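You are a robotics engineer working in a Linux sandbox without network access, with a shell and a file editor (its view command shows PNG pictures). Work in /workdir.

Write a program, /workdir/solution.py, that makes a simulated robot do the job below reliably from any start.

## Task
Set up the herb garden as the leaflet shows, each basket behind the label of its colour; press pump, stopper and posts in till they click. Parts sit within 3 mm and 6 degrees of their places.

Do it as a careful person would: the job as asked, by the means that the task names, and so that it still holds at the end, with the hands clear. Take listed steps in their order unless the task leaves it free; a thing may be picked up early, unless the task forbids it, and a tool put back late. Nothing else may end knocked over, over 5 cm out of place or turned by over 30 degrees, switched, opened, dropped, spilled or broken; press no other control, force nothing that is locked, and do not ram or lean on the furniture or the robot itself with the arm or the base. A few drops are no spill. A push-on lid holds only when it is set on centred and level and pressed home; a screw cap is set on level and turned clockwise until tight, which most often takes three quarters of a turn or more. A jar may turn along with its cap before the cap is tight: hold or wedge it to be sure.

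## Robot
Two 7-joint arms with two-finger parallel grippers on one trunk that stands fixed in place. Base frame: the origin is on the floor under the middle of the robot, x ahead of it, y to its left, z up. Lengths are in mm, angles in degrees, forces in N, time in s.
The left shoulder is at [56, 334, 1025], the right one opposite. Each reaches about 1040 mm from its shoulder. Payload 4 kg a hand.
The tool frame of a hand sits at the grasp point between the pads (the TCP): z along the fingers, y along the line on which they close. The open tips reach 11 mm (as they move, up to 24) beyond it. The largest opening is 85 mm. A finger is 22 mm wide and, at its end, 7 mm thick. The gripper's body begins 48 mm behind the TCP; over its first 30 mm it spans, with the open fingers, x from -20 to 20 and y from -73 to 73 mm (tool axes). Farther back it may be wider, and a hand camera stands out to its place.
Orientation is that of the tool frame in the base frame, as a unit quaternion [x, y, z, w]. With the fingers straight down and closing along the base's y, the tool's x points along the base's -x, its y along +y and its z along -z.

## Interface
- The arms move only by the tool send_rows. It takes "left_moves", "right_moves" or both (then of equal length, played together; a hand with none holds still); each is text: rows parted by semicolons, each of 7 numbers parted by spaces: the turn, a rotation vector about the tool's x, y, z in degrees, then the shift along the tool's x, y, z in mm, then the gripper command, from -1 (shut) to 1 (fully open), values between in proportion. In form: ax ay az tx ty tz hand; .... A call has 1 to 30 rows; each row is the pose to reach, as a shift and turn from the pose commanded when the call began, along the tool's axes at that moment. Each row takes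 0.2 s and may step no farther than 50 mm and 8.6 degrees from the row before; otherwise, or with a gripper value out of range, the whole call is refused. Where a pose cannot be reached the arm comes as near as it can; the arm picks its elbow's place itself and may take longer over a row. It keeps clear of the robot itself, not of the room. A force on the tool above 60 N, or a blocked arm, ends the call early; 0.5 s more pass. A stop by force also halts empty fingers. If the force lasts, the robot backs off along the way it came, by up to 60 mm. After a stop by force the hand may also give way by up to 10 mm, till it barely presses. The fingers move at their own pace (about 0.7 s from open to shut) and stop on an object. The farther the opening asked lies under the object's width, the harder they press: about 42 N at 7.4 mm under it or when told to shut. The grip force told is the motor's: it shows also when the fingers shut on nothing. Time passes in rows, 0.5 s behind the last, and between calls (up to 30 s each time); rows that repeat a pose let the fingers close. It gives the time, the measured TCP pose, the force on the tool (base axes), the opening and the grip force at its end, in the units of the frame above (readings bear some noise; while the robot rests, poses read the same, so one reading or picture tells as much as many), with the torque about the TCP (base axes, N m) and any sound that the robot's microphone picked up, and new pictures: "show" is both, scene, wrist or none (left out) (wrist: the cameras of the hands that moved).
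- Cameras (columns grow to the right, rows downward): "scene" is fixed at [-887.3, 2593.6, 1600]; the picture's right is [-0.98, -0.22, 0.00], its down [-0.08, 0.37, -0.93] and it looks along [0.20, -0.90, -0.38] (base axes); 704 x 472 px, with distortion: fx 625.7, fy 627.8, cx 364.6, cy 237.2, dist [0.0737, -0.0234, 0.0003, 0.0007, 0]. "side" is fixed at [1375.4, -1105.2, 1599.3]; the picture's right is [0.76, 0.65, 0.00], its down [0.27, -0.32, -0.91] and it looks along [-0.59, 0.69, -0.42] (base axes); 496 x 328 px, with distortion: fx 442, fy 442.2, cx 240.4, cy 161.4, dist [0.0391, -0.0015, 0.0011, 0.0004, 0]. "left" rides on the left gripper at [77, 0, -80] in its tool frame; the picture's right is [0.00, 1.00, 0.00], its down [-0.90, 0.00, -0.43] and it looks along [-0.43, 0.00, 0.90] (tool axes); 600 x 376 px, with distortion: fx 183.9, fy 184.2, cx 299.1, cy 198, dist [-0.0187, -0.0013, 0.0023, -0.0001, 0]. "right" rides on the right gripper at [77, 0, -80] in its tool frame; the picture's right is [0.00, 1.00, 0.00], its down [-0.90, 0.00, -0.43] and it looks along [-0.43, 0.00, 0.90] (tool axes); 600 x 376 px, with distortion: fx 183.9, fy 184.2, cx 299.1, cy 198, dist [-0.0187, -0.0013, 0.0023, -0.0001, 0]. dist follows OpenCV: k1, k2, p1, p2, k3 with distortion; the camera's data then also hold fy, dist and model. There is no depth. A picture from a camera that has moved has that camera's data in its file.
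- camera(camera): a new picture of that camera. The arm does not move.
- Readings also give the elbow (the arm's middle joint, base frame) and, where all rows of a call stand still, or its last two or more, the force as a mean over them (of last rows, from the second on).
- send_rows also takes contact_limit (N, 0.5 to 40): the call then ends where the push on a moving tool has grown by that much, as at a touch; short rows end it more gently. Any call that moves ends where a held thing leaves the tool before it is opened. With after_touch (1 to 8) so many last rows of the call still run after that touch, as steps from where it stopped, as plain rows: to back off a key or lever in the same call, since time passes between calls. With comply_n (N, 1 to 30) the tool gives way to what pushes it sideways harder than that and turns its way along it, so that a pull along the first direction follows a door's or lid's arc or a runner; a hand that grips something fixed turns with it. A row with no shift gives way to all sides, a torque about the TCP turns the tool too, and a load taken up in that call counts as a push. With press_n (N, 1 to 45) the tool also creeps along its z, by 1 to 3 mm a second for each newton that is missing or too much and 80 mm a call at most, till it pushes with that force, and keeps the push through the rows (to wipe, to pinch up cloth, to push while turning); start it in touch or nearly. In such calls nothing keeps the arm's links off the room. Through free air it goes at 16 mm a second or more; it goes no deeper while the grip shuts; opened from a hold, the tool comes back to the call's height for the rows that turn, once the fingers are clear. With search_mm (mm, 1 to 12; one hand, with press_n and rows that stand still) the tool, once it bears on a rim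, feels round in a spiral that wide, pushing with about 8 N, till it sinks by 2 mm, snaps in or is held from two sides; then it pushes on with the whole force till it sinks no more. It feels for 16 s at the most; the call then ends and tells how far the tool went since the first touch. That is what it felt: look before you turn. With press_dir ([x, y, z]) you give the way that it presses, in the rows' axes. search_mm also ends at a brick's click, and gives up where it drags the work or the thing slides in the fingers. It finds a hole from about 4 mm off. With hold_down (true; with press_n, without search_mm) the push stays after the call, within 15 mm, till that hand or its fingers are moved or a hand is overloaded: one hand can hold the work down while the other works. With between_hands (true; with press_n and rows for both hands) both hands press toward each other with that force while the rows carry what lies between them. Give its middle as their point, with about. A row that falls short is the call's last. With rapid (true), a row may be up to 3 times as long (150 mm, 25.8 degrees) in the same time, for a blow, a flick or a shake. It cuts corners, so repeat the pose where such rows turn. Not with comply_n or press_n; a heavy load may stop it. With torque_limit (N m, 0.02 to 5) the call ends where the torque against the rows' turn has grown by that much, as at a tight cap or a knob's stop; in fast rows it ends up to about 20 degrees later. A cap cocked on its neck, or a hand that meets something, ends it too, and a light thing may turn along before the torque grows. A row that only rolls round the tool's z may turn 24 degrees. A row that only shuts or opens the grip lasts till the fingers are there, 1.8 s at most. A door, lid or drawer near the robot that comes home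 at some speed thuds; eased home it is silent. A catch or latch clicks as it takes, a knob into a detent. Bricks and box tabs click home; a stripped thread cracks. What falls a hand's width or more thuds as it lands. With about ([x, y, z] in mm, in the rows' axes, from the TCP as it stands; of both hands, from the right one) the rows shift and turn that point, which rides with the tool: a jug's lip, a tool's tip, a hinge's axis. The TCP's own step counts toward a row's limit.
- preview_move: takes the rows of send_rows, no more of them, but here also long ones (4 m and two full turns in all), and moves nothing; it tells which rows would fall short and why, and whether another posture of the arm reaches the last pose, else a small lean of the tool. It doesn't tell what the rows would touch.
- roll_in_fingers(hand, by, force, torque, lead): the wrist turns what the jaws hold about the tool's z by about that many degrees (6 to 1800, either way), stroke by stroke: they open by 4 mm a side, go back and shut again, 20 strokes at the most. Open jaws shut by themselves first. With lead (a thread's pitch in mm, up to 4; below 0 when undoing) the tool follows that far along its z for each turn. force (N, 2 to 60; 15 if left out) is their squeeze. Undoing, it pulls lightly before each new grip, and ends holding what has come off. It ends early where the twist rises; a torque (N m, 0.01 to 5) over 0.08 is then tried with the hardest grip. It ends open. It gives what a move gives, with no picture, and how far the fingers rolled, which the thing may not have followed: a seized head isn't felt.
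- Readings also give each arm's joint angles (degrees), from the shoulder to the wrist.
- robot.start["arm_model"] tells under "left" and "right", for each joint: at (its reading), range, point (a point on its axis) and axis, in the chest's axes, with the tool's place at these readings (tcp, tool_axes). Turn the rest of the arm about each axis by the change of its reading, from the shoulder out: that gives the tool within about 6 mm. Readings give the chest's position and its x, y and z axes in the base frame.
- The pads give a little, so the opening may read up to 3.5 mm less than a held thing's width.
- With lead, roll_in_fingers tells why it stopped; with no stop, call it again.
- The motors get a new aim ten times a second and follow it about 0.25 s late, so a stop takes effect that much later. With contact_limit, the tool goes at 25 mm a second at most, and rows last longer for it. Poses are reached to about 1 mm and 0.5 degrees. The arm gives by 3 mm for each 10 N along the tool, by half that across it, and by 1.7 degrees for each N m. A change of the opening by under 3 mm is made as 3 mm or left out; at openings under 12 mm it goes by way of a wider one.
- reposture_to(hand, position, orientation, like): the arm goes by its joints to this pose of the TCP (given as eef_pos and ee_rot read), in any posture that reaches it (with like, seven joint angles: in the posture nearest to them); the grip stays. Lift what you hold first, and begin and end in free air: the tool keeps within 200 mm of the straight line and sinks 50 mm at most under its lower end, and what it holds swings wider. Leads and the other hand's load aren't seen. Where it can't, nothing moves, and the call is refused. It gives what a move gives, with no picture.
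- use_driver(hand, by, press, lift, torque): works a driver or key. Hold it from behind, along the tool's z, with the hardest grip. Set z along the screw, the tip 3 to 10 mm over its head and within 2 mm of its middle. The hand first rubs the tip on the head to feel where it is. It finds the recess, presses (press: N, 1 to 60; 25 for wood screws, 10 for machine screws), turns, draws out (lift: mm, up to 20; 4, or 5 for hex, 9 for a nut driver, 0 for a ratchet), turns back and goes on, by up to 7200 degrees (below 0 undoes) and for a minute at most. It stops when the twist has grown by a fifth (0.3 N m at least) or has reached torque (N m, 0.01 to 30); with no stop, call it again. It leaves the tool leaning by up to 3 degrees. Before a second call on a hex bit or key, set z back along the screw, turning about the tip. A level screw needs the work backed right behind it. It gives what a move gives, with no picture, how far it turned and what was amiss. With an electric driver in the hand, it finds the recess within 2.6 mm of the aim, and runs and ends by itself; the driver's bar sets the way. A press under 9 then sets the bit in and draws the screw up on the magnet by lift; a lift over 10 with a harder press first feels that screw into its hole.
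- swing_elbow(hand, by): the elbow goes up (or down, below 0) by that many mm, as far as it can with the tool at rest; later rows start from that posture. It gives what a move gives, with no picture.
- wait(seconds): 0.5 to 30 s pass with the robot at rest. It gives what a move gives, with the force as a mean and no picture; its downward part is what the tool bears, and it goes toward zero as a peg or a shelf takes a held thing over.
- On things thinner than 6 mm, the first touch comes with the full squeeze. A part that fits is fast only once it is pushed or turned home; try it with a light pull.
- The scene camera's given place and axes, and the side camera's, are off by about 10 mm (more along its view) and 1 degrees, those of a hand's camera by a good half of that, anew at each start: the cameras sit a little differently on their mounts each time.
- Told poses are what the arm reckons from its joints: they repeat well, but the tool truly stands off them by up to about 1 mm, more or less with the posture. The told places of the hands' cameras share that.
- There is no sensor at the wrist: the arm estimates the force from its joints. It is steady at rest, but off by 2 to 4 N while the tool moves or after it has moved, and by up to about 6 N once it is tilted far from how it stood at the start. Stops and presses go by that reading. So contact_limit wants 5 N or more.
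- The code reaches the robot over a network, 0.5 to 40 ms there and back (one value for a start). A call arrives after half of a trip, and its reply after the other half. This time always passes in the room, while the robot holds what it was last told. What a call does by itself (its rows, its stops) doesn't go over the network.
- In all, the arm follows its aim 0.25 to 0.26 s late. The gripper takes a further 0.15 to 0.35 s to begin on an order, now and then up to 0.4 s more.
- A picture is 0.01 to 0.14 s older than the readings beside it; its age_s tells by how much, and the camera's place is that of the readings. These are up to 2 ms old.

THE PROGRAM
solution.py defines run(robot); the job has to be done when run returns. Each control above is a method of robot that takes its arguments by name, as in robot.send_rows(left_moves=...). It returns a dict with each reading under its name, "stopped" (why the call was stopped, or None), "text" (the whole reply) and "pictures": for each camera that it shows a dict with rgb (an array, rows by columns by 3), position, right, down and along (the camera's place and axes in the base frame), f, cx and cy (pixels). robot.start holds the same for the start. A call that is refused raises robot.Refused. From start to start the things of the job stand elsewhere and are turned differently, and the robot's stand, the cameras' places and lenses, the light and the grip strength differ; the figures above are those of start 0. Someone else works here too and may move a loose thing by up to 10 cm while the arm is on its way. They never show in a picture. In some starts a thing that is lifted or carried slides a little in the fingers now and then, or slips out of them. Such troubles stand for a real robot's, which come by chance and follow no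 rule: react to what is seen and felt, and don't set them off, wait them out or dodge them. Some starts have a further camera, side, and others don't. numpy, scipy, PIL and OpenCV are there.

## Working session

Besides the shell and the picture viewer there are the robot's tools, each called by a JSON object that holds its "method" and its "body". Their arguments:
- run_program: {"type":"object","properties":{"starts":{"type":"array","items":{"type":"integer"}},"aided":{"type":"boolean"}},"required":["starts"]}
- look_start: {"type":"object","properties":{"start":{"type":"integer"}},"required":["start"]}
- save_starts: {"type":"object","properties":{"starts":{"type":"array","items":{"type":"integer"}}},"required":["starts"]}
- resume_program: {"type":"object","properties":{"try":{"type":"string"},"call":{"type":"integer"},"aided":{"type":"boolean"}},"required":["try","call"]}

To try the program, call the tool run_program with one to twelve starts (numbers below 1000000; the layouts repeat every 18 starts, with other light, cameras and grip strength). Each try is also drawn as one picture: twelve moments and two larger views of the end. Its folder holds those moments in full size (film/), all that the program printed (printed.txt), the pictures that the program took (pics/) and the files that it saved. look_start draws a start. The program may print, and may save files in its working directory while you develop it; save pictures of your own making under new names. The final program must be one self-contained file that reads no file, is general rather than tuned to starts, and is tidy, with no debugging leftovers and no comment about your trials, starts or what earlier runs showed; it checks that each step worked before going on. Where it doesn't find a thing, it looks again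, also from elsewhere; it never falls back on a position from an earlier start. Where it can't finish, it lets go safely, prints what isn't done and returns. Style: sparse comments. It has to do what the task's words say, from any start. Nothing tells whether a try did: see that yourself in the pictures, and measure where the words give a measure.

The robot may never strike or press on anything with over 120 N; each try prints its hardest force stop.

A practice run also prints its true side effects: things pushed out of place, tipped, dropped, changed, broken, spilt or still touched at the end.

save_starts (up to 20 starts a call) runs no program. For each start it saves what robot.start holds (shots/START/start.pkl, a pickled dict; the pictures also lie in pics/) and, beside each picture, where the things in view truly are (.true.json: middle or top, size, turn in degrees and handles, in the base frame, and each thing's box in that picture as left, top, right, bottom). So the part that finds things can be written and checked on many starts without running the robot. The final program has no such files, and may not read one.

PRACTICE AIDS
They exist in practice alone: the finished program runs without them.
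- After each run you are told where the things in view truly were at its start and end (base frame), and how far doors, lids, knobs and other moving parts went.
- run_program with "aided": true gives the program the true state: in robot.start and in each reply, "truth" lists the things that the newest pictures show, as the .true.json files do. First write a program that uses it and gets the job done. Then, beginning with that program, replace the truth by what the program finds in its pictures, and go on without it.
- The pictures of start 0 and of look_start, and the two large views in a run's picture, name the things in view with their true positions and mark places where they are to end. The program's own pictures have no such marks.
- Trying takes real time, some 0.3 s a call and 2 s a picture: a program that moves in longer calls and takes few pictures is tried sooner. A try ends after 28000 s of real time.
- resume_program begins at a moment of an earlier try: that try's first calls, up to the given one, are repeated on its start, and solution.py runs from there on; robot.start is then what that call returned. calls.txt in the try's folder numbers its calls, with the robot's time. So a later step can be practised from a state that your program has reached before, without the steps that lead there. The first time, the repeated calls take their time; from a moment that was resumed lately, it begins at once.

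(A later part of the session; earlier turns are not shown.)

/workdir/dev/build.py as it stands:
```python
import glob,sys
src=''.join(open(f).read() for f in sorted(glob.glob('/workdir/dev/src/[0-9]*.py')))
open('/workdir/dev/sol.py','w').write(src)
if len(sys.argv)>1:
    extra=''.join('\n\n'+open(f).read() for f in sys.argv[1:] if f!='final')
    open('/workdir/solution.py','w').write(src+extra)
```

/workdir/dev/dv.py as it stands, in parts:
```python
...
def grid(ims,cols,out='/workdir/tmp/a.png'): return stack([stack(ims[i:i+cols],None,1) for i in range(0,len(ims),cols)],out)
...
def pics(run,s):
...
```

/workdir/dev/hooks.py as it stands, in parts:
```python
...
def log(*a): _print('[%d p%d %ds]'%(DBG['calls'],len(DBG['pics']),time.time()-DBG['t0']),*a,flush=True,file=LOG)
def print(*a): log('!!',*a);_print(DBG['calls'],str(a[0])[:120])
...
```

```bash
cd /workdir && cat dev/src/70_arm.py dev/hooks.py dev/dv.py dev/ed.py dev/mkres.py
```

```text
# ---------------------------------------------------------------- moving an arm

SETTLING_ROWS = 3


class Setback(Exception):
    """A step has gone wrong."""


class OutOfReach(Setback):
    """There is no way to a pose."""


class Slipped(Setback):
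    """The held part has left the fingers."""


class Arm:
    def __init__(self, robot, name):
        self.robot, self.name, self.reply = robot, name, robot.start
        self.side = np.sign(SHOULDERS[name][1])
        self.offset, self.mount, self.gain, self.unloaded = np.zeros(3), np.zeros(6), np.ones(3), np.zeros(3)
        self.command, self.aim, self.clicked, self.blind = self.pose, FULL_OPENING, False, False
        self.rest = pose((450, 550 * self.side, 1050), orientation(0, 15))

    def read(self, key):
        return np.asarray(self.reply[f"{self.name}_{key}"], float)

    @property
    def pose(self):
        return pose(self.read("eef_pos") + self.offset, Rotation.from_quat(self.read("ee_rot")).as_matrix())

    @property
    def opening(self):
        return float(self.read("gripper_width"))

    @property
    def empty(self):
        return self.read("grip_force") < 0.4 or self.opening < 3

    @property
    def load(self):
        return self.read("wrist_force") - self.unloaded

    def note(self, reply):
        self.reply = reply
        for sound in re.findall("snap|pop", str(reply.get("heard"))):
            self.clicked = sound == "snap"
        return reply["stopped"]

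    def rows(self, poses):
        rows, rotvec = [], np.zeros(3)
        for step in inverse(self.command) @ np.array(poses):
            short = rotvec_of(step[:3, :3])
            rotvec = min(short, short - 360 * unit(short), key=lambda r: norm(r - rotvec))
            rows.append(" ".join(f"{v:.4f}" for v in (*rotvec, *step[:3, 3], 2 * self.aim / FULL_OPENING - 1)))
        return {f"{self.name}_moves": "; ".join(rows)}

    def send(self, poses, **options):
        """Plays the poses as one call; returns why it was stopped, if it was."""
        stopped = self.note(self.robot.send_rows(**self.rows(poses), **options))
        self.command = self.pose if stopped else poses[-1]
        if "left the tool" in str(stopped):
            raise Slipped("it has left the fingers")
        return stopped

    def path(self, stops, step=35):
        poses, start = [], self.command
        for stop in stops:
            if np.abs(stop - start).max() > 0.002:
                poses += between(self.name, [start, stop], step)[:-1] + [stop]
            start = stop
        return poses

    def follow(self, stops, step=35):
        """Moves through free air, and keeps the reckoned command in line with the readings."""
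        poses = self.path(stops, step)
        for i in range(0, len(poses), 24):
            some = poses[i:i + 24]
            stopped = self.send(some + some[-1:] * SETTLING_ROWS)
            if stopped:
                raise Setback(stopped)
            miss = inverse(self.command) @ self.pose
            shift, tilt = miss[:3, 3], rotvec_of(miss[:3, :3])
            share = 0.3 if norm(shift) < 2 and norm(tilt) < 0.5 else 1
            self.command = self.command @ pose(share * shift, turn(share * tilt))
            if norm(shift) > 12 or norm(tilt) > 2:
                raise Setback(f"the {self.name} arm fell short")

    def reach(self, T):
        """A short move that ends precisely."""
        for _ in range(3):
            self.follow([T], 15)
            if norm(self.pose[:3, 3] - T[:3, 3]) < 1.4 and norm(rotvec_of(T[:3, :3] @ self.pose[:3, :3].T)) < 0.5:
                break

    def able(self, stops):
        poses = self.path(stops)
        poses = poses[::-(len(poses) // 30 + 1)][::-1]
        return not poses or "fall short" not in self.robot.preview_move(**self.rows(poses))["text"]

    def unwind(self, T, elbow):
        """Goes to T by the joints, into a posture with the elbow swung out by that many degrees."""
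        twist, heading = twist_of(self.name, T)
        like = [-self.side * heading - 0.45 * elbow, 30, -elbow, 90, elbow, 55, np.clip(-self.side * twist - elbow / 2, -150, 150)]
        self.reply = self.robot.reposture_to(hand=self.name, position=(T[:3, 3] - self.offset).tolist(), like=list(map(float, like)),
                                             orientation=Rotation.from_matrix(T[:3, :3]).as_quat().tolist())
        self.command = self.pose
        if self.reply["stopped"]:
            raise Setback(self.reply["stopped"])

    def face_away(self):
        """Rolls the tool, the way that unwinds the wrist, till its camera is on the far side."""
        model = self.robot.start["arm_model"][self.name]
        winding = self.read("joint angles")[6] * np.sign(np.dot(model["axis"][6], model["tool_axes"][2]))
        x, y, _ = self.command[0, :3]
        roll = min(np.degrees(np.arctan2(y, x)) + vec(-360, 0, 360), key=lambda roll: abs(winding + roll))
        self.send([self.command @ pose(R=turn(roll * share * Z)) for share in np.linspace(0, 1, 13)[1:]])

    def grip(self, opening):
        self.aim = float(np.clip(opening, 0, FULL_OPENING))
        with contextlib.suppress(Slipped):
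            self.send([self.command])
        self.note(self.robot.wait(seconds=0.5))

    def pinch(self, width, force):
        """Grips a soft thing by trial, no closer than it takes to feel this force."""
        for under in np.arange(1, 4, 0.35):
            self.grip(width - under)
            if self.read("grip_force") > force:
                return
            self.grip(width + 4)

    def feel_down(self, T):
        """Goes down to T till the tool meets something; returns the height that is left."""
        self.unloaded = self.read("wrist_force")
        for _ in range(4):
            height = self.pose[2, 3]
            if not self.send(between(self.name, [self.command, T], 5), contact_limit=7):
                break
            self.command = shifted(T, (self.pose[2, 3] - T[2, 3]) * Z)
            if height - self.pose[2, 3] < 1:
                break
        return self.pose[2, 3] - T[2, 3]

    def press(self, depths):
        """Bends the arm's spring step by step, so that the tool presses straight down; True after a click."""
        lean, before = np.zeros(3), 1
        for depth in depths:
            if self.clicked or self.load[2] > 50:
                break
            bend = self.command[:3, 3] - self.pose[:3, 3]
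            if self.load[2] > 7:
                lean = np.clip((bend + 0.2 * self.load) / max(before, 8), -0.45, 0.45) * (1, 1, 0)
            self.send(self.path([shifted(self.command, depth * (lean - Z) - bend)], 3), contact_limit=40)
            before = depth
        self.ease()
        return self.clicked

    def ease(self):
        """Lets the arm's spring go back, straight, so that the tool no longer presses."""
        if norm(self.command[:3, 3] - self.pose[:3, 3]) > 1.5:
            self.send(self.path([pose(self.pose[:3, 3], self.command[:3, :3])], 5))

    def view(self):
        view = View(self.robot.camera(camera=self.name)["pictures"][self.name], self.name, self.opening)
        view.mount(self.mount)
        view.gain, view.blind, view.offset = self.gain, self.blind, view.tool[:3, 3] - self.read("eef_pos")
        return view

    def calibrate(self, views):
        """Learns from some first pictures how the camera sits and what colours it shows."""
        self.offset, self.blind = np.median([view.offset for view in views], axis=0), washed_out(views)
        self.mount, self.gain = mount_error(views), board_gain(views)
        for view in views:
            view.mount(self.mount)
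            view.gain = self.gain
import pickle, time, traceback
np.set_printoptions(suppress=True, precision=1, linewidth=250)
KIND={'garden tank':'tank','water pump':'pump','grow deck':'deck','filler stopper':'stopper','basil basket':'basket','thyme basket':'basket','dill basket':'basket','peat plug':'plug','clear dome':'dome','lamp post':'post','light bar':'bar','garden board':'board'}
DBG=dict(calls=0,pics=[],truth=[],t0=time.time(),job=None)
_print=print;LOG=open('log.txt','w')
def log(*a): _print('[%d p%d %ds]'%(DBG['calls'],len(DBG['pics']),time.time()-DBG['t0']),*a,flush=True,file=LOG)
def print(*a): log('!!',*a);_print(DBG['calls'],str(a[0])[:120])
def terr(part):
    c=[t for t in DBG['truth'] if KIND.get(t['name'])==part.kind]
    if not c or part.T is None: return ''
    t=min(c,key=lambda t:norm(part.centre-t['centre']))
    return 'err%s tilt %.0f/%d'%(part.centre-t['centre'],angle(part.T[:3,2],Z),t['tilt'])+('' if part.kind in ROUND else ' yaw %.1f/%d'%(np.degrees(np.arctan2(-part.T[0,1],part.T[1,1]))-90,t['yaw']))
class Spy:
    def __init__(s,r): s.r=r;s.start=r.start;s.Refused=r.Refused
    def __getattr__(s,n):
        def call(**k):
            DBG['calls']+=1
            try: rep=getattr(s.r,n)(**k)
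            except s.Refused as e: log('REFUSED',n,e);raise
            if n=='camera':
                DBG['truth']=rep.get('truth') or [];DBG['last']=dict(rep['pictures'][k['camera']],hand=k['camera'],truth=DBG['truth'],call=DBG['calls'])
            elif n=='preview_move':
                if 'short' in rep['text']: log('   preview',rep['text'][-170:])
            elif n=='reposture_to': log('   reposture',k['hand'],np.round(k['like']),'->',np.round(rep[k['hand']+'_joint angles']),rep['stopped'] or '')
            elif (rep.get('stopped') and ('contact_limit' not in k or 'passed its limit' in rep['stopped'] or 'left the' in rep['stopped'])) or rep.get('heard'): log('   stop',rep.get('stopped'),'heard',rep.get('heard'))
            return rep
        return call
def wrap(cls,name,after):
    f=getattr(cls,name)
    def g(*a,**k):
        r=f(*a,**k);after(r,*a);return r
    setattr(cls,name,g)
_refine=refine
def refine(*a,**k):
    r=_refine(*a,**k);DBG.setdefault('fits',[]).append(r);del DBG['fits'][:-12];return r
def sc(n=1): return ' '.join('%s %.2f/%d'%(f.kind,f.score,f.count) for f in DBG['fits'][-n:])
def onview(v,arm):
    j=DBG['job'];c=DBG['last'];c['jpg']=cv2.imencode('.png',c.pop('rgb'))[1]
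    c.update(width=v.opening,mount=arm.mount,gain=arm.gain,tag=traceback.extract_stack()[-3].name,parts=[(p.kind,p.colour,p.T) for p in j.others()],held=j.held and (j.held.kind,j.held.colour,j.grasp))
    DBG['pics'].append(c)
def dsc(h,T): return 'tilt%d tw%d d%d'%(angle(T[:3,2],-Z)*np.sign(T[2,0]+.01),twist_of(h,T)[0],norm(wrist_of(h,T)))
def rel(p): return to_local(p.base.T,p.T[:3,3]) if p.placed else 'NOT PLACED'
wrap(Arm,'view',onview)
wrap(Arm,'feel_down',lambda r,a,T,*_:log('   down left %.1f xy'%r,(a.pose[:3,3]-T[:3,3])[:2],'load',a.load,'w %.1f'%a.opening,'STOP' if a.reply['stopped'] else ''))
def stockerr(j):
    T={(t['name'],tuple(t['centre'])):t for c in DBG['pics'][-16:] for t in c['truth']}.values();out=[]
    for p in j.others(j.board):
        e=[norm(p.centre-t['centre']) for t in T if KIND.get(t['name'])==p.kind]
        if e and min(e)>4: out.append('OFF %s %s %.0f'%(p.name,p.centre,min(e)))
    return out
def onsend(r,a,*_):
    if traceback.extract_stack()[-3].name=='press': log('   bear',a.load,a.pose[:3,3],a.command[:3,3]-a.pose[:3,3],np.round(a.read('wrist_torque')*100),(r or '')[30:70])
wrap(Arm,'send',onsend)
wrap(Arm,'press',lambda r,a,*_:log('   eased',r,a.load,a.pose[:3,3]))
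def thand(p,v):
    c=[t for t in DBG['truth'] if KIND.get(t['name'])==p.kind]
    if not c: return ''
    t=min(c,key=lambda t:norm(p.centre-t['centre']))
    return 'TRUE%s tilt %d/%.0f'%((vec(*t['centre'])-p.centre)@v.tool[:3,:3],t['tilt'],angle(p.T[:3,2],Z))
wrap(Arm,'grip',lambda r,a,o:log('    grip %.1f: %.1f f %.1f'%(o,a.opening,a.read('grip_force'))) if traceback.extract_stack()[-3].name=='pinch' and a.aim<DBG.get('aim',99) and not DBG.update(aim=a.aim) else DBG.update(aim=a.aim))
wrap(Job,'take_stock',lambda r,j,v:log('stock',[p.name+' LOST' for p in j.parts if p.T is None],stockerr(j),'steps left',len(j.steps()),{h:(a.mount,a.gain,a.blind) for h,a in j.arms.items()} if j.surveys==1 else ''))
wrap(Job,'inspect',lambda r,j,a,p:log('INSPECT',p.name,a,p.centre,terr(p),sc()))
wrap(Job,'pick',lambda r,j,a,p,l:log('  picked c%.0f'%l.cost,dsc(a.name,l.pick),'last' if l.last else 'STAGE','w %.1f/%.1f f %.1f'%(a.opening,l.width,a.read('grip_force')),np.round(a.read('joint angles')).astype(int),sc()))
def onhand(r,j,v):
    d=inverse(v.tool)@r.T;e=inverse(j.grasp);F=DBG['fits']
    log('  inhand',to_world(d,r.shape.centre)-to_world(e,r.shape.centre),rotvec_of(d[:3,:3]@e[:3,:3].T),'%.2f'%F[-4].score,'SLID %.2f'%r.score if any(r is f for f in F[-3:]) else '',thand(j.held.at(v.tool@e),v))
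wrap(Job,'in_hand',onhand)
wrap(Job,'aim_over',lambda r,j,a,l,s:log('  over',dsc(a.name,r),np.round(a.read('joint angles')).astype(int),*((sc(1+(s.base.kind!='tank')+(s.base.kind=='basket')),terr(s.base)) if l.last else ())))
def onconf(r,j,a,p,s,*_):
    f=DBG['fits'][-1];g=s.base.T@s.seat
    log('  CONFIRM',p.name,p.placed,f.centre-p.at(g).centre,'mis %.1f'%misplacement(f,g),sc(),terr(f))
wrap(Job,'confirm',onconf)
_init=Job.__init__
def _i(j,r): _init(j,r);DBG['job']=j
Job.__init__=_i
ATTEMPTS=9
_run=run
def run(robot):
    try: _run(Spy(robot))
    finally:
        pickle.dump(DBG['pics'],open('pics.pkl','wb'));log('end cpu %.0f rss %d'%(time.process_time(),__import__('resource').getrusage(0).ru_maxrss//1024))
import sys,os,pickle,glob,time;sys.path.insert(0,'/workdir/dev')
os.system('python /workdir/dev/build.py')
from sol import *
import sol
from PIL import Image
np.set_printoptions(suppress=True,linewidth=170,precision=2)
_L,_X,_k=pickle.load(open('/workdir/tmp/fing3.pkl','rb'));CAL=dict(zip(_k,_X))
def mkview(c,s,hand=None,w=None):
    v=View(c,hand or c['hand'],w or c['width']);v.truth=c.get('truth');v.tag=c.get('tag')
    if (s,v.hand) in CAL: v.mount(CAL[s,v.hand])
    return v
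def views(run,s): return [mkview(c,s) for c in pickle.load(open(f'/workdir/runs/{run:03d}_start{s}/views.pkl','rb'))]
KIND={'garden tank':'tank','water pump':'pump','grow deck':'deck','filler stopper':'stopper','basil basket':'basket','thyme basket':'basket','dill basket':'basket','peat plug':'plug','clear dome':'dome','lamp post':'post','light bar':'bar','garden board':'board'}
COL={'basil basket':'green','thyme basket':'purple','dill basket':'yellow'}
def tpose(t):
    k=KIND[t['name']];R=turn(Z*(t['yaw']+90));c=vec(*t['centre'])
    if k=='board': return pose((c[0],c[1],720),R)
    if k=='pump' and 80<t['tilt']<100: R=R@turn(-90*Y)
    T=pose(c-R@SHAPES[k].centre,R)
    if t['tilt']==0: T[2,3]=t['foot_top_z'][0]
    return T
def stack(ims,out=None,ax=0):
    o=1-ax;w=max(i.shape[o] for i in ims);pad=lambda i:[(0,3),(0,w-i.shape[1]),(0,0)] if ax==0 else [(0,w-i.shape[0]),(0,3),(0,0)]
    im=np.concatenate([np.pad(i,pad(i)) for i in ims],ax)
    if out: Image.fromarray(im).save(out)
    return im
def grid(ims,cols,out='/workdir/tmp/a.png'): return stack([stack(ims[i:i+cols],None,1) for i in range(0,len(ims),cols)],out)
def crop(v,uv,half,size,dots=(),gam=.7,text=''):
    S=size/(2*half);g=(np.arange(size)+.5)/S-half
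    mx,my=np.meshgrid((uv[0]+g).astype(np.float32),(uv[1]+g).astype(np.float32))
    im=cv2.remap(v.rgb,mx,my,cv2.INTER_CUBIC);im=np.ascontiguousarray((255*(im/255)**gam).astype(np.uint8))
    for pts,col in dots:
        for p in pts:
            q=((p-uv+half)*S-.5)
            if abs(q).max()<5000: cv2.circle(im,(int(q[0]*16),int(q[1]*16)),16,col,-1,cv2.LINE_AA,4)
    if text: cv2.putText(im,text,(2,12),0,.42,(255,0,0))
    return im
def overlay(v,kind,T,size=300,text='',step=None):
    sh=SHAPES[kind];P,t,o=own_edges(sh,to_local(T,v.eye),step or max(2.5,sh.radius/15));P=to_world(T,P);k=~v.behind_fingers(P)
    uv=v.project(P);h=v.project(to_world(T,sh.hull));c=(h.min(0)+h.max(0))/2
    return crop(v,c,min(np.ptp(h,axis=0).max()*.6+3,300),size,[(uv[k&(o!=0)],(255,0,0)),(uv[k&(o==0)],(0,255,255))],text=text)
def overlay(v,kind,T,size=300,text='',step=None,others=()):
    sh=SHAPES[kind];P,t,o,_=own_edges(sh,to_local(T,v.eye),step or max(2.5,sh.radius/15));P=to_world(T,P);k=v.sees(P,others)
    uv=v.project(P);h=v.project(to_world(T,sh.hull));c=(h.min(0)+h.max(0))/2
    return crop(v,c,min(np.ptp(h,axis=0).max()*.6+3,300),size,[(uv[k&(o!=0)],(255,0,0)),(uv[k&(o==0)],(0,255,255))],text=text)
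def scene(V):
    tr={}
    for v in V:
        for t in v.truth or []: tr[(t['name'],tuple(t['centre']))]=t
    out=[]
    for t in tr.values():
        if t['name'] in KIND:
            p=Part(KIND[t['name']],COL.get(t['name']),tpose(t));p.truth=t;out.append(p)
    return out
def balance(V,S=None):
    for h in HANDS:
        W=[v for v in V if v.hand==h]
        if W:
            g=board_gain(W)
            for v in W: v.gain=g;v.likenesses={}
SURV=[(9,s) for s in(0,1,3,4,7,8,11,13,15,17)]
def pics(run,s):
    out=[]
    C=pickle.load(open(f'/workdir/runs/{run:03d}_start{s}/pics.pkl','rb'));last={c['hand']:c for c in C}
    for c in C:
        c['mount'],c['gain']=last[c['hand']]['mount'],last[c['hand']]['gain']
        c['rgb']=cv2.imdecode(c['jpg'],1);v=View(c,c['hand'],c['width']);v.mount(c['mount']);v.gain=c['gain']
        v.truth,v.tag,v.call=c['truth'],c['tag'],c['call'];v.parts=[Part(*p) for p in c['parts']]
        v.held=c['held'] and Part(c['held'][0],c['held'][1],v.tool@inverse(c['held'][2]));out.append(v)
    return out
import json,resource
def rss(): return resource.getrusage(resource.RUSAGE_SELF).ru_maxrss//1024
def raw(run,s,n=None):
    """views of a run from its pics folder (open fingers assumed), calibrated on the first 16"""
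    out=[]
    for f in sorted(glob.glob(f'/workdir/runs/{run:03d}_start{s}/pics/*t.png'),key=lambda f:int(os.path.basename(f).split('_')[0])):
        if os.path.basename(f).startswith('000'): continue
        c=json.load(open(f[:-3]+'json'));c['rgb']=np.array(Image.open(f));v=View(c,'left' if 'left' in f else 'right',85.2);v.file=f;v.truth=None;out.append(v)
        if len(out)==n: break
    for h in HANDS:
        own=[v for v in out[:16] if v.hand==h];m,g=mount_error(own),board_gain(own)
        for v in out:
            if v.hand==h: v.mount(m);v.gain=g
    return out
class R0: 
    start={f'{h}_{k}':v for h in HANDS for k,v in (('eef_pos',[0,0,0]),('ee_rot',[0,0,0,1]))}
def surv(s):
    out=[]
    for c in pickle.load(open(f'/workdir/tmp/surv/{s}.pkl','rb')):
        v=View(c,c['hand'],c['width']);v.tool,v.camera,v.truth=c['tool'],c['camera'],c['truth'];out.append(v)
    balance(out)
    for h in HANDS:
        b=washed_out([v for v in out if v.hand==h])
        for v in out:
            if v.hand==h: v.blind=b
    return out
ALL=sorted(int(f[:-4]) for f in os.listdir('/workdir/tmp/surv'))
import glob
class F:
    def __init__(s,n): s.p=n if '.' in n else glob.glob('/workdir/dev/src/%s*'%n)[0];s.s=open(s.p).read()
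    def rep(s,a,b):
        assert s.s.count(a)==1,(s.s.count(a),a)
        s.s=s.s.replace(a,b);s.save()
    def span(s,a,b,new):
        assert s.s.count(a)==1,(s.s.count(a),a)
        i=s.s.index(a);j=s.s.index(b,i) if b else len(s.s)
        s.s=s.s[:i]+new+s.s[j:];s.save()
    def save(s): open(s.p,'w').write(s.s)
# python mkres.py run start call -> res.py (state of the job at the first picture at/after that call); build with hooks.py res.py
import sys,pickle,numpy as np
run,s,call=map(int,sys.argv[1:4])
C=pickle.load(open(f'/workdir/runs/{run:03d}_start{s}/pics.pkl','rb'));last={c['hand']:c for c in C}
c=[c for c in C if c['call']>call][0]
state=[(k,col,np.round(T,5).tolist()) for k,col,T in c['parts']]
cal={h:(last[h]['mount'].round(4).tolist(),last[h]['gain'].round(4).tolist()) for h in last}
open('/workdir/dev/res.py','w').write(f'''
STATE={state!r}
CAL={cal!r}
_w=Job.work
def work(j):
    for h,a in j.arms.items():
        a.mount,a.gain=map(np.array,CAL[h]);a.offset=a.view().offset;a.command=a.pose
    for k,c,T in STATE:
        p=next(p for p in j.parts if (p.kind,p.colour)==(k,c) and p.T is None);p.T=np.array(T)
    for s in j.steps():
        for p in j.others():
            if (p.kind,p.colour)==s[:2] and not p.placed and (s.base.placed or s.base is j.tank) and misplacement(p,s.base.T@s.seat)<4: p.seat(s.base,p.T);break
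    j.surveys=1;sv=j.survey
    def first(): j.survey=sv
    j.survey=first
    {sys.argv[4] if len(sys.argv)>4 else 'pass'}
    _w(j)
Job.work=work
''')
```

```bash
cd /workdir && grep -n "INSPECT bar" runs/035_start53/log.txt | head -3; awk '/INSPECT post/{f=1} f' runs/035_start53/log.txt | cut -c1-220 | head -90
```

```text
183:[613 p106 1775s] INSPECT bar right [518.1 216.2 735.9] err[ 0.1  1.2 -0.1] tilt 22/23 yaw 89.7/-90 bar 0.78/1274
190:[643 p112 1839s] INSPECT bar left [753.9  36.3 907.2] err[-1.1  0.3 -0.8] tilt 0/0 yaw -89.8/-90 bar 0.85/1383
200:[724 p134 1986s] INSPECT bar right [758.8  36.3 915.9] err[ 0.8  1.3 -0.1] tilt 5/5 yaw -91.5/-92 bar 0.52/1395
[549 p98 1599s] INSPECT post right [ 760.6 -361.6  801.8] err[0.6 1.4 0.8] tilt 0/0 post 0.60/319
[554 p99 1607s]    down left -0.3 xy [ 0.1 -0.3] load [ 2.4  1.5 -0.1] w 35.2 
[556 p99 1614s]   picked c9 tilt40 tw3 d501 last w 14.8/15.0 f 34.5 [ -7  44  -4  96  20   0 -15] post 0.43/65
[560 p100 1628s]   inhand [-0.1 -0.  -0.1] [-0.   0.2 -0. ] 0.67  TRUE[-1.3  0.4  0.1] tilt 0/0
[560 p100 1628s]   over tilt39 tw-6 d656 [ 31  55 -13  55  26  32 -22] tank 0.69/30 err[0.6 1.6 0.8] tilt 0/0 yaw -90.0/-90
[562 p100 1634s]    down left 5.6 xy [ 0.2 -0.1] load [-2.6 -2.   5.7] w 14.8 
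[563 p100 1638s]    bear [-2.7 -2.2  7.4] [748.4 151.9 895.6] [-0.5 -0.3 -8. ] [-35.   9.   5.] 
[564 p100 1641s]    bear [-0.7 -1.4 10.6] [747.9 151.8 895.5] [ -1.1  -1.  -11.9] [-14.  26.   0.] 
[565 p100 1645s]    bear [-1.3 -0.8 10.6] [748.1 151.9 895.4] [ -1.7  -1.7 -14.9] [-6.  6. -7.] 
[566 p100 1648s]    bear [-0.9 -0.4 12.8] [747.9 151.7 895.4] [ -2.   -1.9 -17. ] [-14.  15.  -9.] 
[567 p100 1651s]    bear [ 0.1 -0.8 13.7] [747.5 151.8 895.3] [ -2.1  -2.3 -18.9] [-17.  15.   3.] 
[568 p100 1655s]    bear [-1.5 -0.3 16.8] [747.4 151.5 895.3] [ -2.2  -2.5 -21. ] [-30.  27. -11.] 
[569 p100 1658s]    bear [-1.5 -0.4 17.9] [747.4 151.5 895.3] [ -2.7  -2.8 -23. ] [-30.  25. -10.] 
[570 p100 1662s]    bear [-0.1 -2.5 18.2] [747.7 151.5 895.2] [ -3.5  -3.1 -24.9] [13. 31. 14.] 
[571 p100 1665s]    bear [-0.6 -2.3 18.8] [747.4 151.3 895.1] [ -3.6  -3.7 -26.9] [16. 28. 13.] 
[572 p100 1668s]    bear [-1.5 -2.  20.8] [747.4 151.  895.1] [ -3.9  -4.1 -29. ] [13. 22. 15.] 
[573 p100 1672s]    bear [ 0.4 -0.9 23.1] [746.9 150.9 894.9] [ -4.   -4.8 -30.8] [-8. 37. 11.] 
[574 p100 1675s]    stop None heard snap
[574 p100 1675s]    bear [ 1.6 -0.8 25.6] [747.  150.5 894.2] [ -4.3  -4.9 -32.3] [-5. 49.  8.] 
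[575 p100 1683s]    eased True [ 1.8  3.2 -0.5] [747.5 150.8 894.4]
[584 p102 1697s] INSPECT post right [ 685.6 -361.6  802. ] err[0.6 1.4 1. ] tilt 0/0 post 0.48/313
[589 p103 1706s]    down left 0.5 xy [-0.2 -0.2] load [ 0.  -0.6  0.1] w 35.5 
[591 p103 1716s]   picked c8 tilt20 tw3 d532 last w 14.8/15.0 f 31.2 [-12  42 -14  89  16  31  -9] post 0.51/117
[594 p104 1725s]   inhand [-0.3 -0.  -0.2] [ 0.1 -0.1  0. ] 0.63  TRUE[-1.1  0.7  1.2] tilt 0/0
[594 p104 1725s]   over tilt20 tw-5 d652 [ 14  51 -17  54  18  57 -15] tank 0.74/50 err[1.  1.1 0.9] tilt 0/0 yaw -90.0/-90
[596 p104 1732s]    down left 5.9 xy [0.5 0.2] load [ 0.2 -2.2  6.2] w 14.8 
[597 p104 1735s]    bear [-0.6 -2.6  9. ] [751.7 -83.5 897.9] [-0.5 -0.2 -7.9] [ 9. 43. 20.] 
[598 p104 1739s]    bear [-0.9 -1.2 13.8] [752.1 -83.6 897.8] [ -1.3  -1.  -11.9] [-2. 47. 10.] 
[599 p104 1743s]    bear [-0.7 -1.5 16.1] [752.3 -83.7 897.8] [ -2.1  -1.4 -15. ] [ 8. 53. 10.] 
[600 p104 1745s]    bear [ 0.  -1.7 18.2] [752.1 -83.8 897.7] [ -2.3  -1.9 -16.9] [13. 46. 14.] 
[601 p104 1748s]    bear [-0.2 -1.2 20.3] [752.2 -84.1 897.6] [ -2.7  -2.2 -18.9] [17. 48. 14.] 
[602 p104 1751s]    bear [-0.3 -1.2 22.2] [752.5 -84.4 897.4] [ -3.3  -2.3 -20.8] [15. 49. 14.] 
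[603 p104 1754s]    stop None heard snap
[603 p104 1754s]    bear [-3.7 -0.5 20.9] [751.4 -84.3 896.5] [ -2.6  -2.9 -22.1] [-7.  5.  7.] 
[604 p104 1760s]    eased True [-0.3  0.3  1.3] [750.8 -84.4 896.5]
[613 p106 1775s] INSPECT bar right [518.1 216.2 735.9] err[ 0.1  1.2 -0.1] tilt 22/23 yaw 89.7/-90 bar 0.78/1274
[618 p107 1784s]    down left -0.3 xy [-0.2 -0.1] load [1.6 0.6 0.8] w 53.2 
[620 p107 1791s]   picked c21 tilt53 tw61 d491 last w 43.9/44.0 f 32.7 [ 37  61  -3  98  46 -36  12] bar 0.81/489
[623 p108 1802s]   inhand [-0.3 -0.1 -0.3] [-0.1 -0.3  0. ] 0.80  TRUE[-0.9 -0.2 -0.6] tilt 1/0
[623 p108 1802s]   over tilt50 tw80 d717 [ 11  68   6  27 125 -81 -92] tank 0.24/13 err[1.  1.1 0.9] tilt 0/0 yaw -90.0/-90
[625 p108 1809s]    down left 4.2 xy [-0.1  0.6] load [-2.  -0.2  5.9] w 43.9 
[635 p110 1826s]   CONFIRM bar False [-2.8  1.3 -0.3] mis 6.9 bar 0.76/1383 err[ 0.2  0.9 -0.4] tilt 1/0 yaw -89.8/-90
[643 p112 1839s] INSPECT bar left [753.9  36.3 907.2] err[-1.1  0.3 -0.8] tilt 0/0 yaw -89.8/-90 bar 0.85/1383
[648 p113 1848s]    down left -0.4 xy [ 0.2 -0.1] load [-2.  -1.7  1.3] w 64.3 
[650 p113 1855s]   picked c16 tilt50 tw-85 d705 last w 43.9/44.0 f 32.3 [ -9  79 -74  33  23  73  74] bar 0.87/476
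[653 p114 1860s]   inhand [-0.1 -0.  -0.1] [-0.1  0.   0.1] 0.81  TRUE[ 0.9 -0.4 -0.2] tilt 0/0
[653 p114 1860s]   over tilt49 tw-87 d715 [ -5  78 -74  24  22  81  76] tank 0.68/6 err[3.4 0.9 0.3] tilt 0/0 yaw -91.4/-90
[656 p114 1872s]    down left 11.6 xy [-0.2  0. ] load [ 1.5 -0.6  1.7] w 43.9 STOP
[665 p116 1887s] !! bar: the bar is not in its place
[704 p128 1930s]    preview  fall short: row 2, 3, 4, 5, 6, 7, 8 (row 2: joint 7 at its end (1 is at the shoulder); short by 8.0 mm and 1.0 degrees; another posture of the arm reaches the last pose)
[706 p128 1941s]    reposture right [ 21.  30. -35.  90.  35.  55. -84.] -> [ 19.  19. -25.  86.  39.  70. -84.] 
[718 p132 1968s] stock [] [] steps left 1 
[724 p134 1986s] INSPECT bar right [758.8  36.3 915.9] err[ 0.8  1.3 -0.1] tilt 5/5 yaw -91.5/-92 bar 0.52/1395
[731 p135 2011s]    down left 33.5 xy [-0.5  0.9] load [-1.2  1.6 -0.9] w 37.2 STOP
[731 p135 2011s] !! bar: the fingers met something on their way to the bar
[785 p151 2092s] stock [] [] steps left 1 
[791 p153 2104s] INSPECT bar right [760.8  36.1 915.9] err[ 0.8  1.1 -0.1] tilt 10/10 yaw -92.7/-93 bar 0.43/1395
[799 p154 2136s]    down left 29.9 xy [-0.4 -0.4] load [ 0.7 -1.  -1.3] w 37.6 STOP
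[799 p154 2136s] !! bar: the fingers met something on their way to the bar
[843 p166 2194s]    preview l short: row 1, 2, 3, 4, 5, 6, 7, 8 (row 1: joint 7 at its end (1 is at the shoulder); short by 18.0 mm and 3.0 degrees; another posture of the arm reaches the last pose)
[845 p166 2210s]    reposture right [ 21.  30. -35.  90.  35.  55. -84.] -> [ 18.  20. -26.  86.  40.  70. -84.] 
[857 p170 2230s] stock [] [] steps left 1 
[863 p172 2241s] INSPECT bar right [764.8  35.  915.8] err[0.8 1.  0.8] tilt 10/10 yaw -94.5/-95 bar 0.44/1388
[871 p173 2274s]    down left 2.5 xy [1.  0.8] load [ 0.  -2.  -3.5] w 35.5 
[873 p173 2279s] !! bar: the fingers missed the bar
[917 p185 2328s]    preview  fall short: row 2, 3, 4, 5, 6, 7, 8 (row 2: joint 7 at its end (1 is at the shoulder); short by 8.0 mm and 2.0 degrees; another posture of the arm reaches the last pose)
[919 p185 2340s]    reposture right [ 21.  30. -35.  90.  35.  55. -84.] -> [ 17.  20. -27.  86.  40.  71. -84.] 
[931 p189 2369s] stock ['bar LOST'] [] steps left 1 
[933 p189 2386s] !! Not done: bar
[933 p189 2386s] end cpu 264 rss 461
```

```bash
cd /workdir && for d in runs/033_* runs/035_*; do echo $d; grep -A40 "INSPECT bar" $d/log.txt | grep -E "over|CONFIRM|down left" | cut -c1-200 | head -8; done
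```

```text
runs/033_start23
[529 p97 1263s]    down left 0.0 xy [-0.1  0. ] load [-1.2 -0.7  0.1] w 64.4 
[534 p98 1282s]   over tilt49 tw84 d708 [ -5  74 -64  29  12  75  75] tank 0.69/5 err[ 0.1 -1.2  0.8] tilt 0/0 yaw -90.0/-90
[536 p98 1290s]    down left 3.6 xy [0.5 0.2] load [ 0.1 -0.7  3.4] w 44.0 
[546 p100 1311s]   CONFIRM bar True [ 0.4 -0.4 -0.4] mis 1.3 bar 0.84/1385 err[-0.1 -1.3 -0.1] tilt 1/0 yaw -90.2/-90
runs/033_start27
[553 p100 1298s]    down left -0.1 xy [-0.4  0.5] load [-0.6 -0.7 -0.5] w 64.4 
[558 p101 1322s]   over tilt49 tw79 d715 [  1  75 -56  24   5  75  75] tank 0.69/5 err[-0.5  1.   0.3] tilt 0/0 yaw -90.0/-90
[562 p101 1334s]    down left 3.4 xy [0.5 0.1] load [-0.5 -0.2  4.4] w 44.0 
[572 p103 1352s]   CONFIRM bar False [ 3.1 -0.2 -0.2] mis 4.5 bar 0.81/1374 err[-1.1  1.4 -0.6] tilt 1/0 yaw -90.1/90
[580 p105 1366s]   CONFIRM bar True [ 1.   0.5 -0.3] mis 1.5 bar 0.88/1388 err[-1.1  0.5 -1. ] tilt 0/0 yaw -90.1/90
runs/033_start28
[571 p113 1297s]    down left -0.4 xy [0.2 0.3] load [ 0.5 -1.8  0.3] w 64.0 
[576 p114 1319s]   over tilt50 tw80 d715 [  0  78 -73  24  23  76  71] tank 0.45/14 err[-0.9  1.8  1.3] tilt 0/0 yaw -89.9/-90
[578 p114 1327s]    down left 3.5 xy [ 0.1 -0. ] load [-1.9  1.3  5.6] w 43.9 
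[588 p116 1348s]   CONFIRM bar True [-0.3 -0.1 -0.3] mis 0.9 bar 0.85/1390 err[-0.7  2.1 -0.3] tilt 1/0 yaw -90.0/-90
runs/033_start34
[590 p99 1499s]    down left -0.4 xy [-0.1  0.4] load [-1.2  0.4  0.4] w 64.3 
[597 p100 1530s]   over tilt39 tw-86 d711 [  1  66 -13  26 -28  85  86] tank 0.46/12 err[-0.3  0.3 -0.3] tilt 0/0 yaw -89.9/-90
[599 p100 1537s]    down left 4.6 xy [0.3 0.2] load [-1.  -0.4  5.3] w 44.0 
[609 p102 1557s]   CONFIRM bar True [ 0.2 -0.2 -0.5] mis 1.4 bar 0.89/1324 err[-0.4  1.5 -0.9] tilt 1/0 yaw -89.8/90
runs/033_start47
[642 p122 1469s]    down left -0.2 xy [0.3 0.1] load [ 1.4  0.4 -0.6] w 64.0 
[647 p123 1486s]   over tilt39 tw84 d714 [  2  66 -14  25 -27  84  84] tank 0.76/10 err[0.2 0.7 0.6] tilt 0/0 yaw -90.0/-90
[649 p123 1493s]    down left 4.5 xy [ 0.3 -0.1] load [-0.4 -2.3  6.5] w 44.0 
[659 p125 1511s]   CONFIRM bar True [-1.1  0.1 -0.3] mis 1.7 bar 0.90/1382 err[-0.2  1.1  0.1] tilt 1/0 yaw -90.1/-90
runs/033_start74
runs/035_start22
[539 p100 1330s]    down left 0.1 xy [-0.1  0.2] load [ 1.5 -0.7  1.5] w 64.4 
[546 p101 1363s]   over tilt40 tw-90 d711 [ -4  65 -17  28 -24  86  89] tank 0.43/28 err[ 0.4 -1.5  0.5] tilt 0/0 yaw -90.0/-90
[548 p101 1369s]    down left 3.5 xy [0.6 0.2] load [ 0.  -0.1  4.3] w 43.9 
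[558 p103 1389s]   CONFIRM bar True [ 0.5  1.  -0.6] mis 1.9 bar 0.86/1324 err[ 0.  -1.3 -0.8] tilt 1/0 yaw -90.1/90
runs/035_start25
[568 p104 1450s]    down left 0.1 xy [ 0.4 -0.1] load [-0.8  1.4 -1. ] w 64.0 
[575 p105 1483s]   over tilt40 tw-87 d712 [  4  65   6  26 -46  88  90] tank 0.26/22 err[-0.6  1.3  1.6] tilt 0/0 yaw -90.3/-90
[577 p105 1489s]    down left 2.3 xy [-0.2 -0.3] load [-0.2  0.8  4.2] w 44.1 
[587 p107 1508s]   CONFIRM bar True [ 0.5  0.3 -0.7] mis 2.2 bar 0.88/1316 err[-1.2  1.6 -1.4] tilt 1/0 yaw -90.4/90
runs/035_start32
[503 p95 1244s]    down left 0.2 xy [0.3 0.3] load [-0.8  1.9  0.1] w 64.3 
[510 p96 1276s]   over tilt40 tw-86 d713 [  0  66 -18  26 -24  85  85] tank 0.61/9 err[ 0.7 -0.8  1.6] tilt 0/0 yaw -90.1/-90
[513 p96 1289s]    down left 3.4 xy [ 0.1 -0.3] load [-0.8  1.6  7.1] w 44.2 
[523 p98 1307s]   CONFIRM bar True [ 0.   0.2 -0.3] mis 1.4 bar 0.83/1324 err[-0.  -0.4  0.2] tilt 1/0 yaw -90.2/90
runs/035_start38
[624 p133 1411s]    down left 0.0 xy [-0.1 -0.3] load [ 0.8 -0.6  1.5] w 64.3 
[629 p134 1427s]   over tilt40 tw-86 d712 [ -6  72 -65  24  22  84  74] tank 0.74/6 err[-0.1  0.2  0.8] tilt 0/0 yaw -90.1/-90
[631 p134 1434s]    down left 3.2 xy [ 0.1 -0.3] load [0.1 0.6 4.5] w 44.2 
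[641 p136 1452s]   CONFIRM bar True [ 0.3 -0.2 -0.2] mis 0.7 bar 0.88/1326 err[-0.4  0.9 -0.2] tilt 0/0 yaw -90.0/-90
runs/035_start53
[618 p107 1784s]    down left -0.3 xy [-0.2 -0.1] load [1.6 0.6 0.8] w 53.2 
[623 p108 1802s]   over tilt50 tw80 d717 [ 11  68   6  27 125 -81 -92] tank 0.24/13 err[1.  1.1 0.9] tilt 0/0 yaw -90.0/-90
[625 p108 1809s]    down left 4.2 xy [-0.1  0.6] load [-2.  -0.2  5.9] w 43.9 
[635 p110 1826s]   CONFIRM bar False [-2.8  1.3 -0.3] mis 6.9 bar 0.76/1383 err[ 0.2  0.9 -0.4] tilt 1/0 yaw -89.8/-90
[648 p113 1848s]    down left -0.4 xy [ 0.2 -0.1] load [-2.  -1.7  1.3] w 64.3 
[653 p114 1860s]   over tilt49 tw-87 d715 [ -5  78 -74  24  22  81  76] tank 0.68/6 err[3.4 0.9 0.3] tilt 0/0 yaw -91.4/-90
[656 p114 1872s]    down left 11.6 xy [-0.2  0. ] load [ 1.5 -0.6  1.7] w 43.9 STOP
[731 p135 2011s]    down left 33.5 xy [-0.5  0.9] load [-1.2  1.6 -0.9] w 37.2 STOP
runs/035_start74
[514 p95 1261s]    down left -0.2 xy [0.5 0.1] load [ 0.  -1.5  0.6] w 64.4 
[519 p96 1280s]   over tilt39 tw-86 d714 [ -5  71 -53  24  11  84  77] tank 0.30/31 err[ 0.1 -0.4  0.7] tilt 0/0 yaw -90.2/-90
[521 p96 1288s]    down left 3.0 xy [-0.1 -0.4] load [-0.4 -0.4  3.6] w 43.9 
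[531 p98 1309s]   CONFIRM bar True [-0.5  0.9 -0.8] mis 1.8 bar 0.79/1319 err[-0.5 -0.6 -1.3] tilt 1/0 yaw -90.4/-90
```

```bash
cd /workdir/dev && cat > t_x.py <<'E'
from dv import *
V=pics(35,53)
ims=[]
for i in (107,108,109,113):
    v=V[i];im=np.ascontiguousarray(v.rgb.copy());ims.append(im);print(i,v.tag,v.hand)
grid(ims,2)
E
python t_x.py
```

```text
107 aim_over right
108 look right
109 look right
113 aim_over left
```

View /workdir/tmp/a.png

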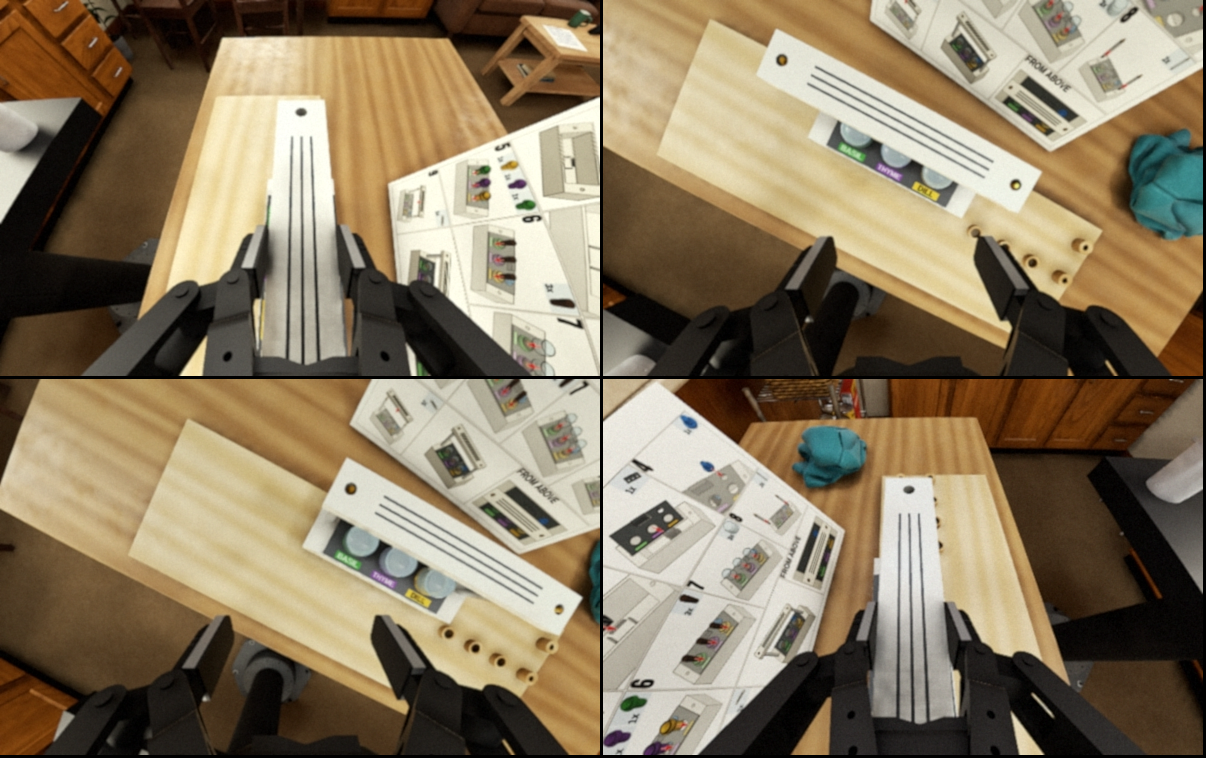

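```bash
cd /workdir && python - <<'E'
import re,glob,collections
D=collections.defaultdict(list)
for f in sorted(glob.glob('runs/03[35]_*/log.txt')):
    k=None
    for l in open(f):
        m=re.search(r'INSPECT (?:\w+ )?(pump|deck|stopper|basket|plug|dome|post|bar) ',l)
        if m:k=m[1]
        if '  over ' in l:
            m=re.findall(r'(tank|deck|basket) ([\d.]+)/(\d+)',l)
            if m: D[k].append(' '.join(f'{a[0]}{b}/{c}' for a,b,c in m[-2:]))
for k in D: print(k,' | '.join(D[k][:24]))
E
```

```text
pump t0.79/258 | t0.53/433 | t0.52/427 | t0.42/418 | t0.52/422 | t0.53/419 | t0.53/410 | t0.78/253 | t0.56/325 | t0.57/317 | t0.58/316 | t0.55/312 | t0.49/404 | t0.62/321 | t0.70/268 | t0.72/272 | t0.56/319 | t0.62/267
deck t0.74/103 | t0.76/129 | t0.67/130 | t0.55/127 | t0.65/49 | t0.42/131 | t0.71/132 | t0.53/133 | t0.54/112 | t0.68/60 | t0.60/126 | t0.78/113 | t0.41/131
stopper t0.56/115 d0.65/336 | t0.49/115 d0.53/366 | t0.82/95 d0.69/211 | t0.59/128 d0.71/327 | t0.55/151 d0.66/337 | t0.55/148 d0.73/206 | t0.63/147 d0.68/185 | t0.56/115 d0.68/152 | t0.61/149 d0.70/209 | t0.42/151 d0.60/349 | t0.45/106 d0.67/204
basket t0.90/78 d0.75/170 | t0.88/93 d0.67/216 | t0.86/90 d0.66/206 | t0.77/88 d0.69/174 | t0.78/86 d0.63/230 | t0.74/91 d0.56/228 | t0.81/76 d0.74/173 | t0.81/79 d0.64/239 | t0.81/86 d0.54/257 | t0.80/85 d0.79/174 | t0.84/67 d0.73/220 | t0.84/79 d0.61/255 | t0.73/113 d0.79/179 | t0.86/101 d0.75/212 | t0.79/117 d0.62/240 | t0.81/97 d0.69/354 | t0.66/87 d0.68/215 | t0.89/66 d0.65/262 | t0.54/126 d0.74/169 | t0.85/69 d0.69/222 | t0.82/78 d0.62/250 | t0.70/81 d0.78/185 | t0.80/63 d0.71/236 | t0.79/76 d0.67/255
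plug d0.76/157 b0.73/93 | d0.67/205 b0.68/89 | d0.61/275 b0.70/66 | d0.65/165 b0.64/79 | d0.67/205 b0.62/114 | d0.52/271 b0.71/78 | d0.78/174 b0.66/59 | d0.63/215 b0.66/83 | d0.56/256 b0.76/88 | d0.65/253 b0.70/90 | d0.71/215 b0.65/69 | d0.62/260 b0.74/102 | d0.82/157 b0.68/86 | d0.71/205 b0.66/90 | d0.67/255 b0.74/142 | d0.60/251 b0.65/135 | d0.69/212 b0.63/59 | d0.64/278 b0.73/63 | d0.66/248 b0.66/101 | d0.68/216 b0.69/75 | d0.79/133 b0.76/134 | d0.63/288 b0.64/68 | d0.70/225 b0.62/62 | d0.62/275 b0.75/61
dome d0.63/247 b0.46/16 | d0.64/223 b0.28/17 | d0.64/216 b0.32/12 | d0.69/243 b0.75/71 | d0.57/218 b0.40/25 | d0.57/234 b0.00/0 | d0.60/243 b0.67/53 | d0.64/231 b0.55/21 | d0.66/219 b0.61/18 | d0.67/262 b0.00/0 | d0.68/223 b0.00/0 | d0.83/157 b0.77/33 | d0.70/185 b0.00/0 | d0.60/223 b0.05/14 | d0.68/177 b0.72/67 | d0.64/241 b0.60/61 | d0.64/222 b0.13/15 | d0.65/234 b0.00/0 | d0.68/224 b0.71/58 | d0.75/205 b0.55/22 | d0.62/228 b0.00/0 | d0.69/223 b0.75/58 | d0.71/223 b0.66/20 | d0.65/246 b0.00/0
post t0.91/42 | t0.89/49 | t0.81/41 | t0.63/96 | t0.63/39 | t0.74/48 | t0.82/14 | t0.82/13 | t0.86/50 | t0.80/48 | t0.61/91 | t0.84/61 | t0.85/40 | t0.59/26 | t0.61/97 | t0.80/16 | t0.75/73 | t0.61/23 | t0.48/92 | t0.69/30 | t0.74/50 | t0.80/17 | t0.50/96
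bar t0.69/5 | t0.69/5 | t0.45/14 | t0.46/12 | t0.76/10 | t0.43/28 | t0.26/22 | t0.61/9 | t0.74/6 | t0.24/13 | t0.68/6 | t0.30/31
```

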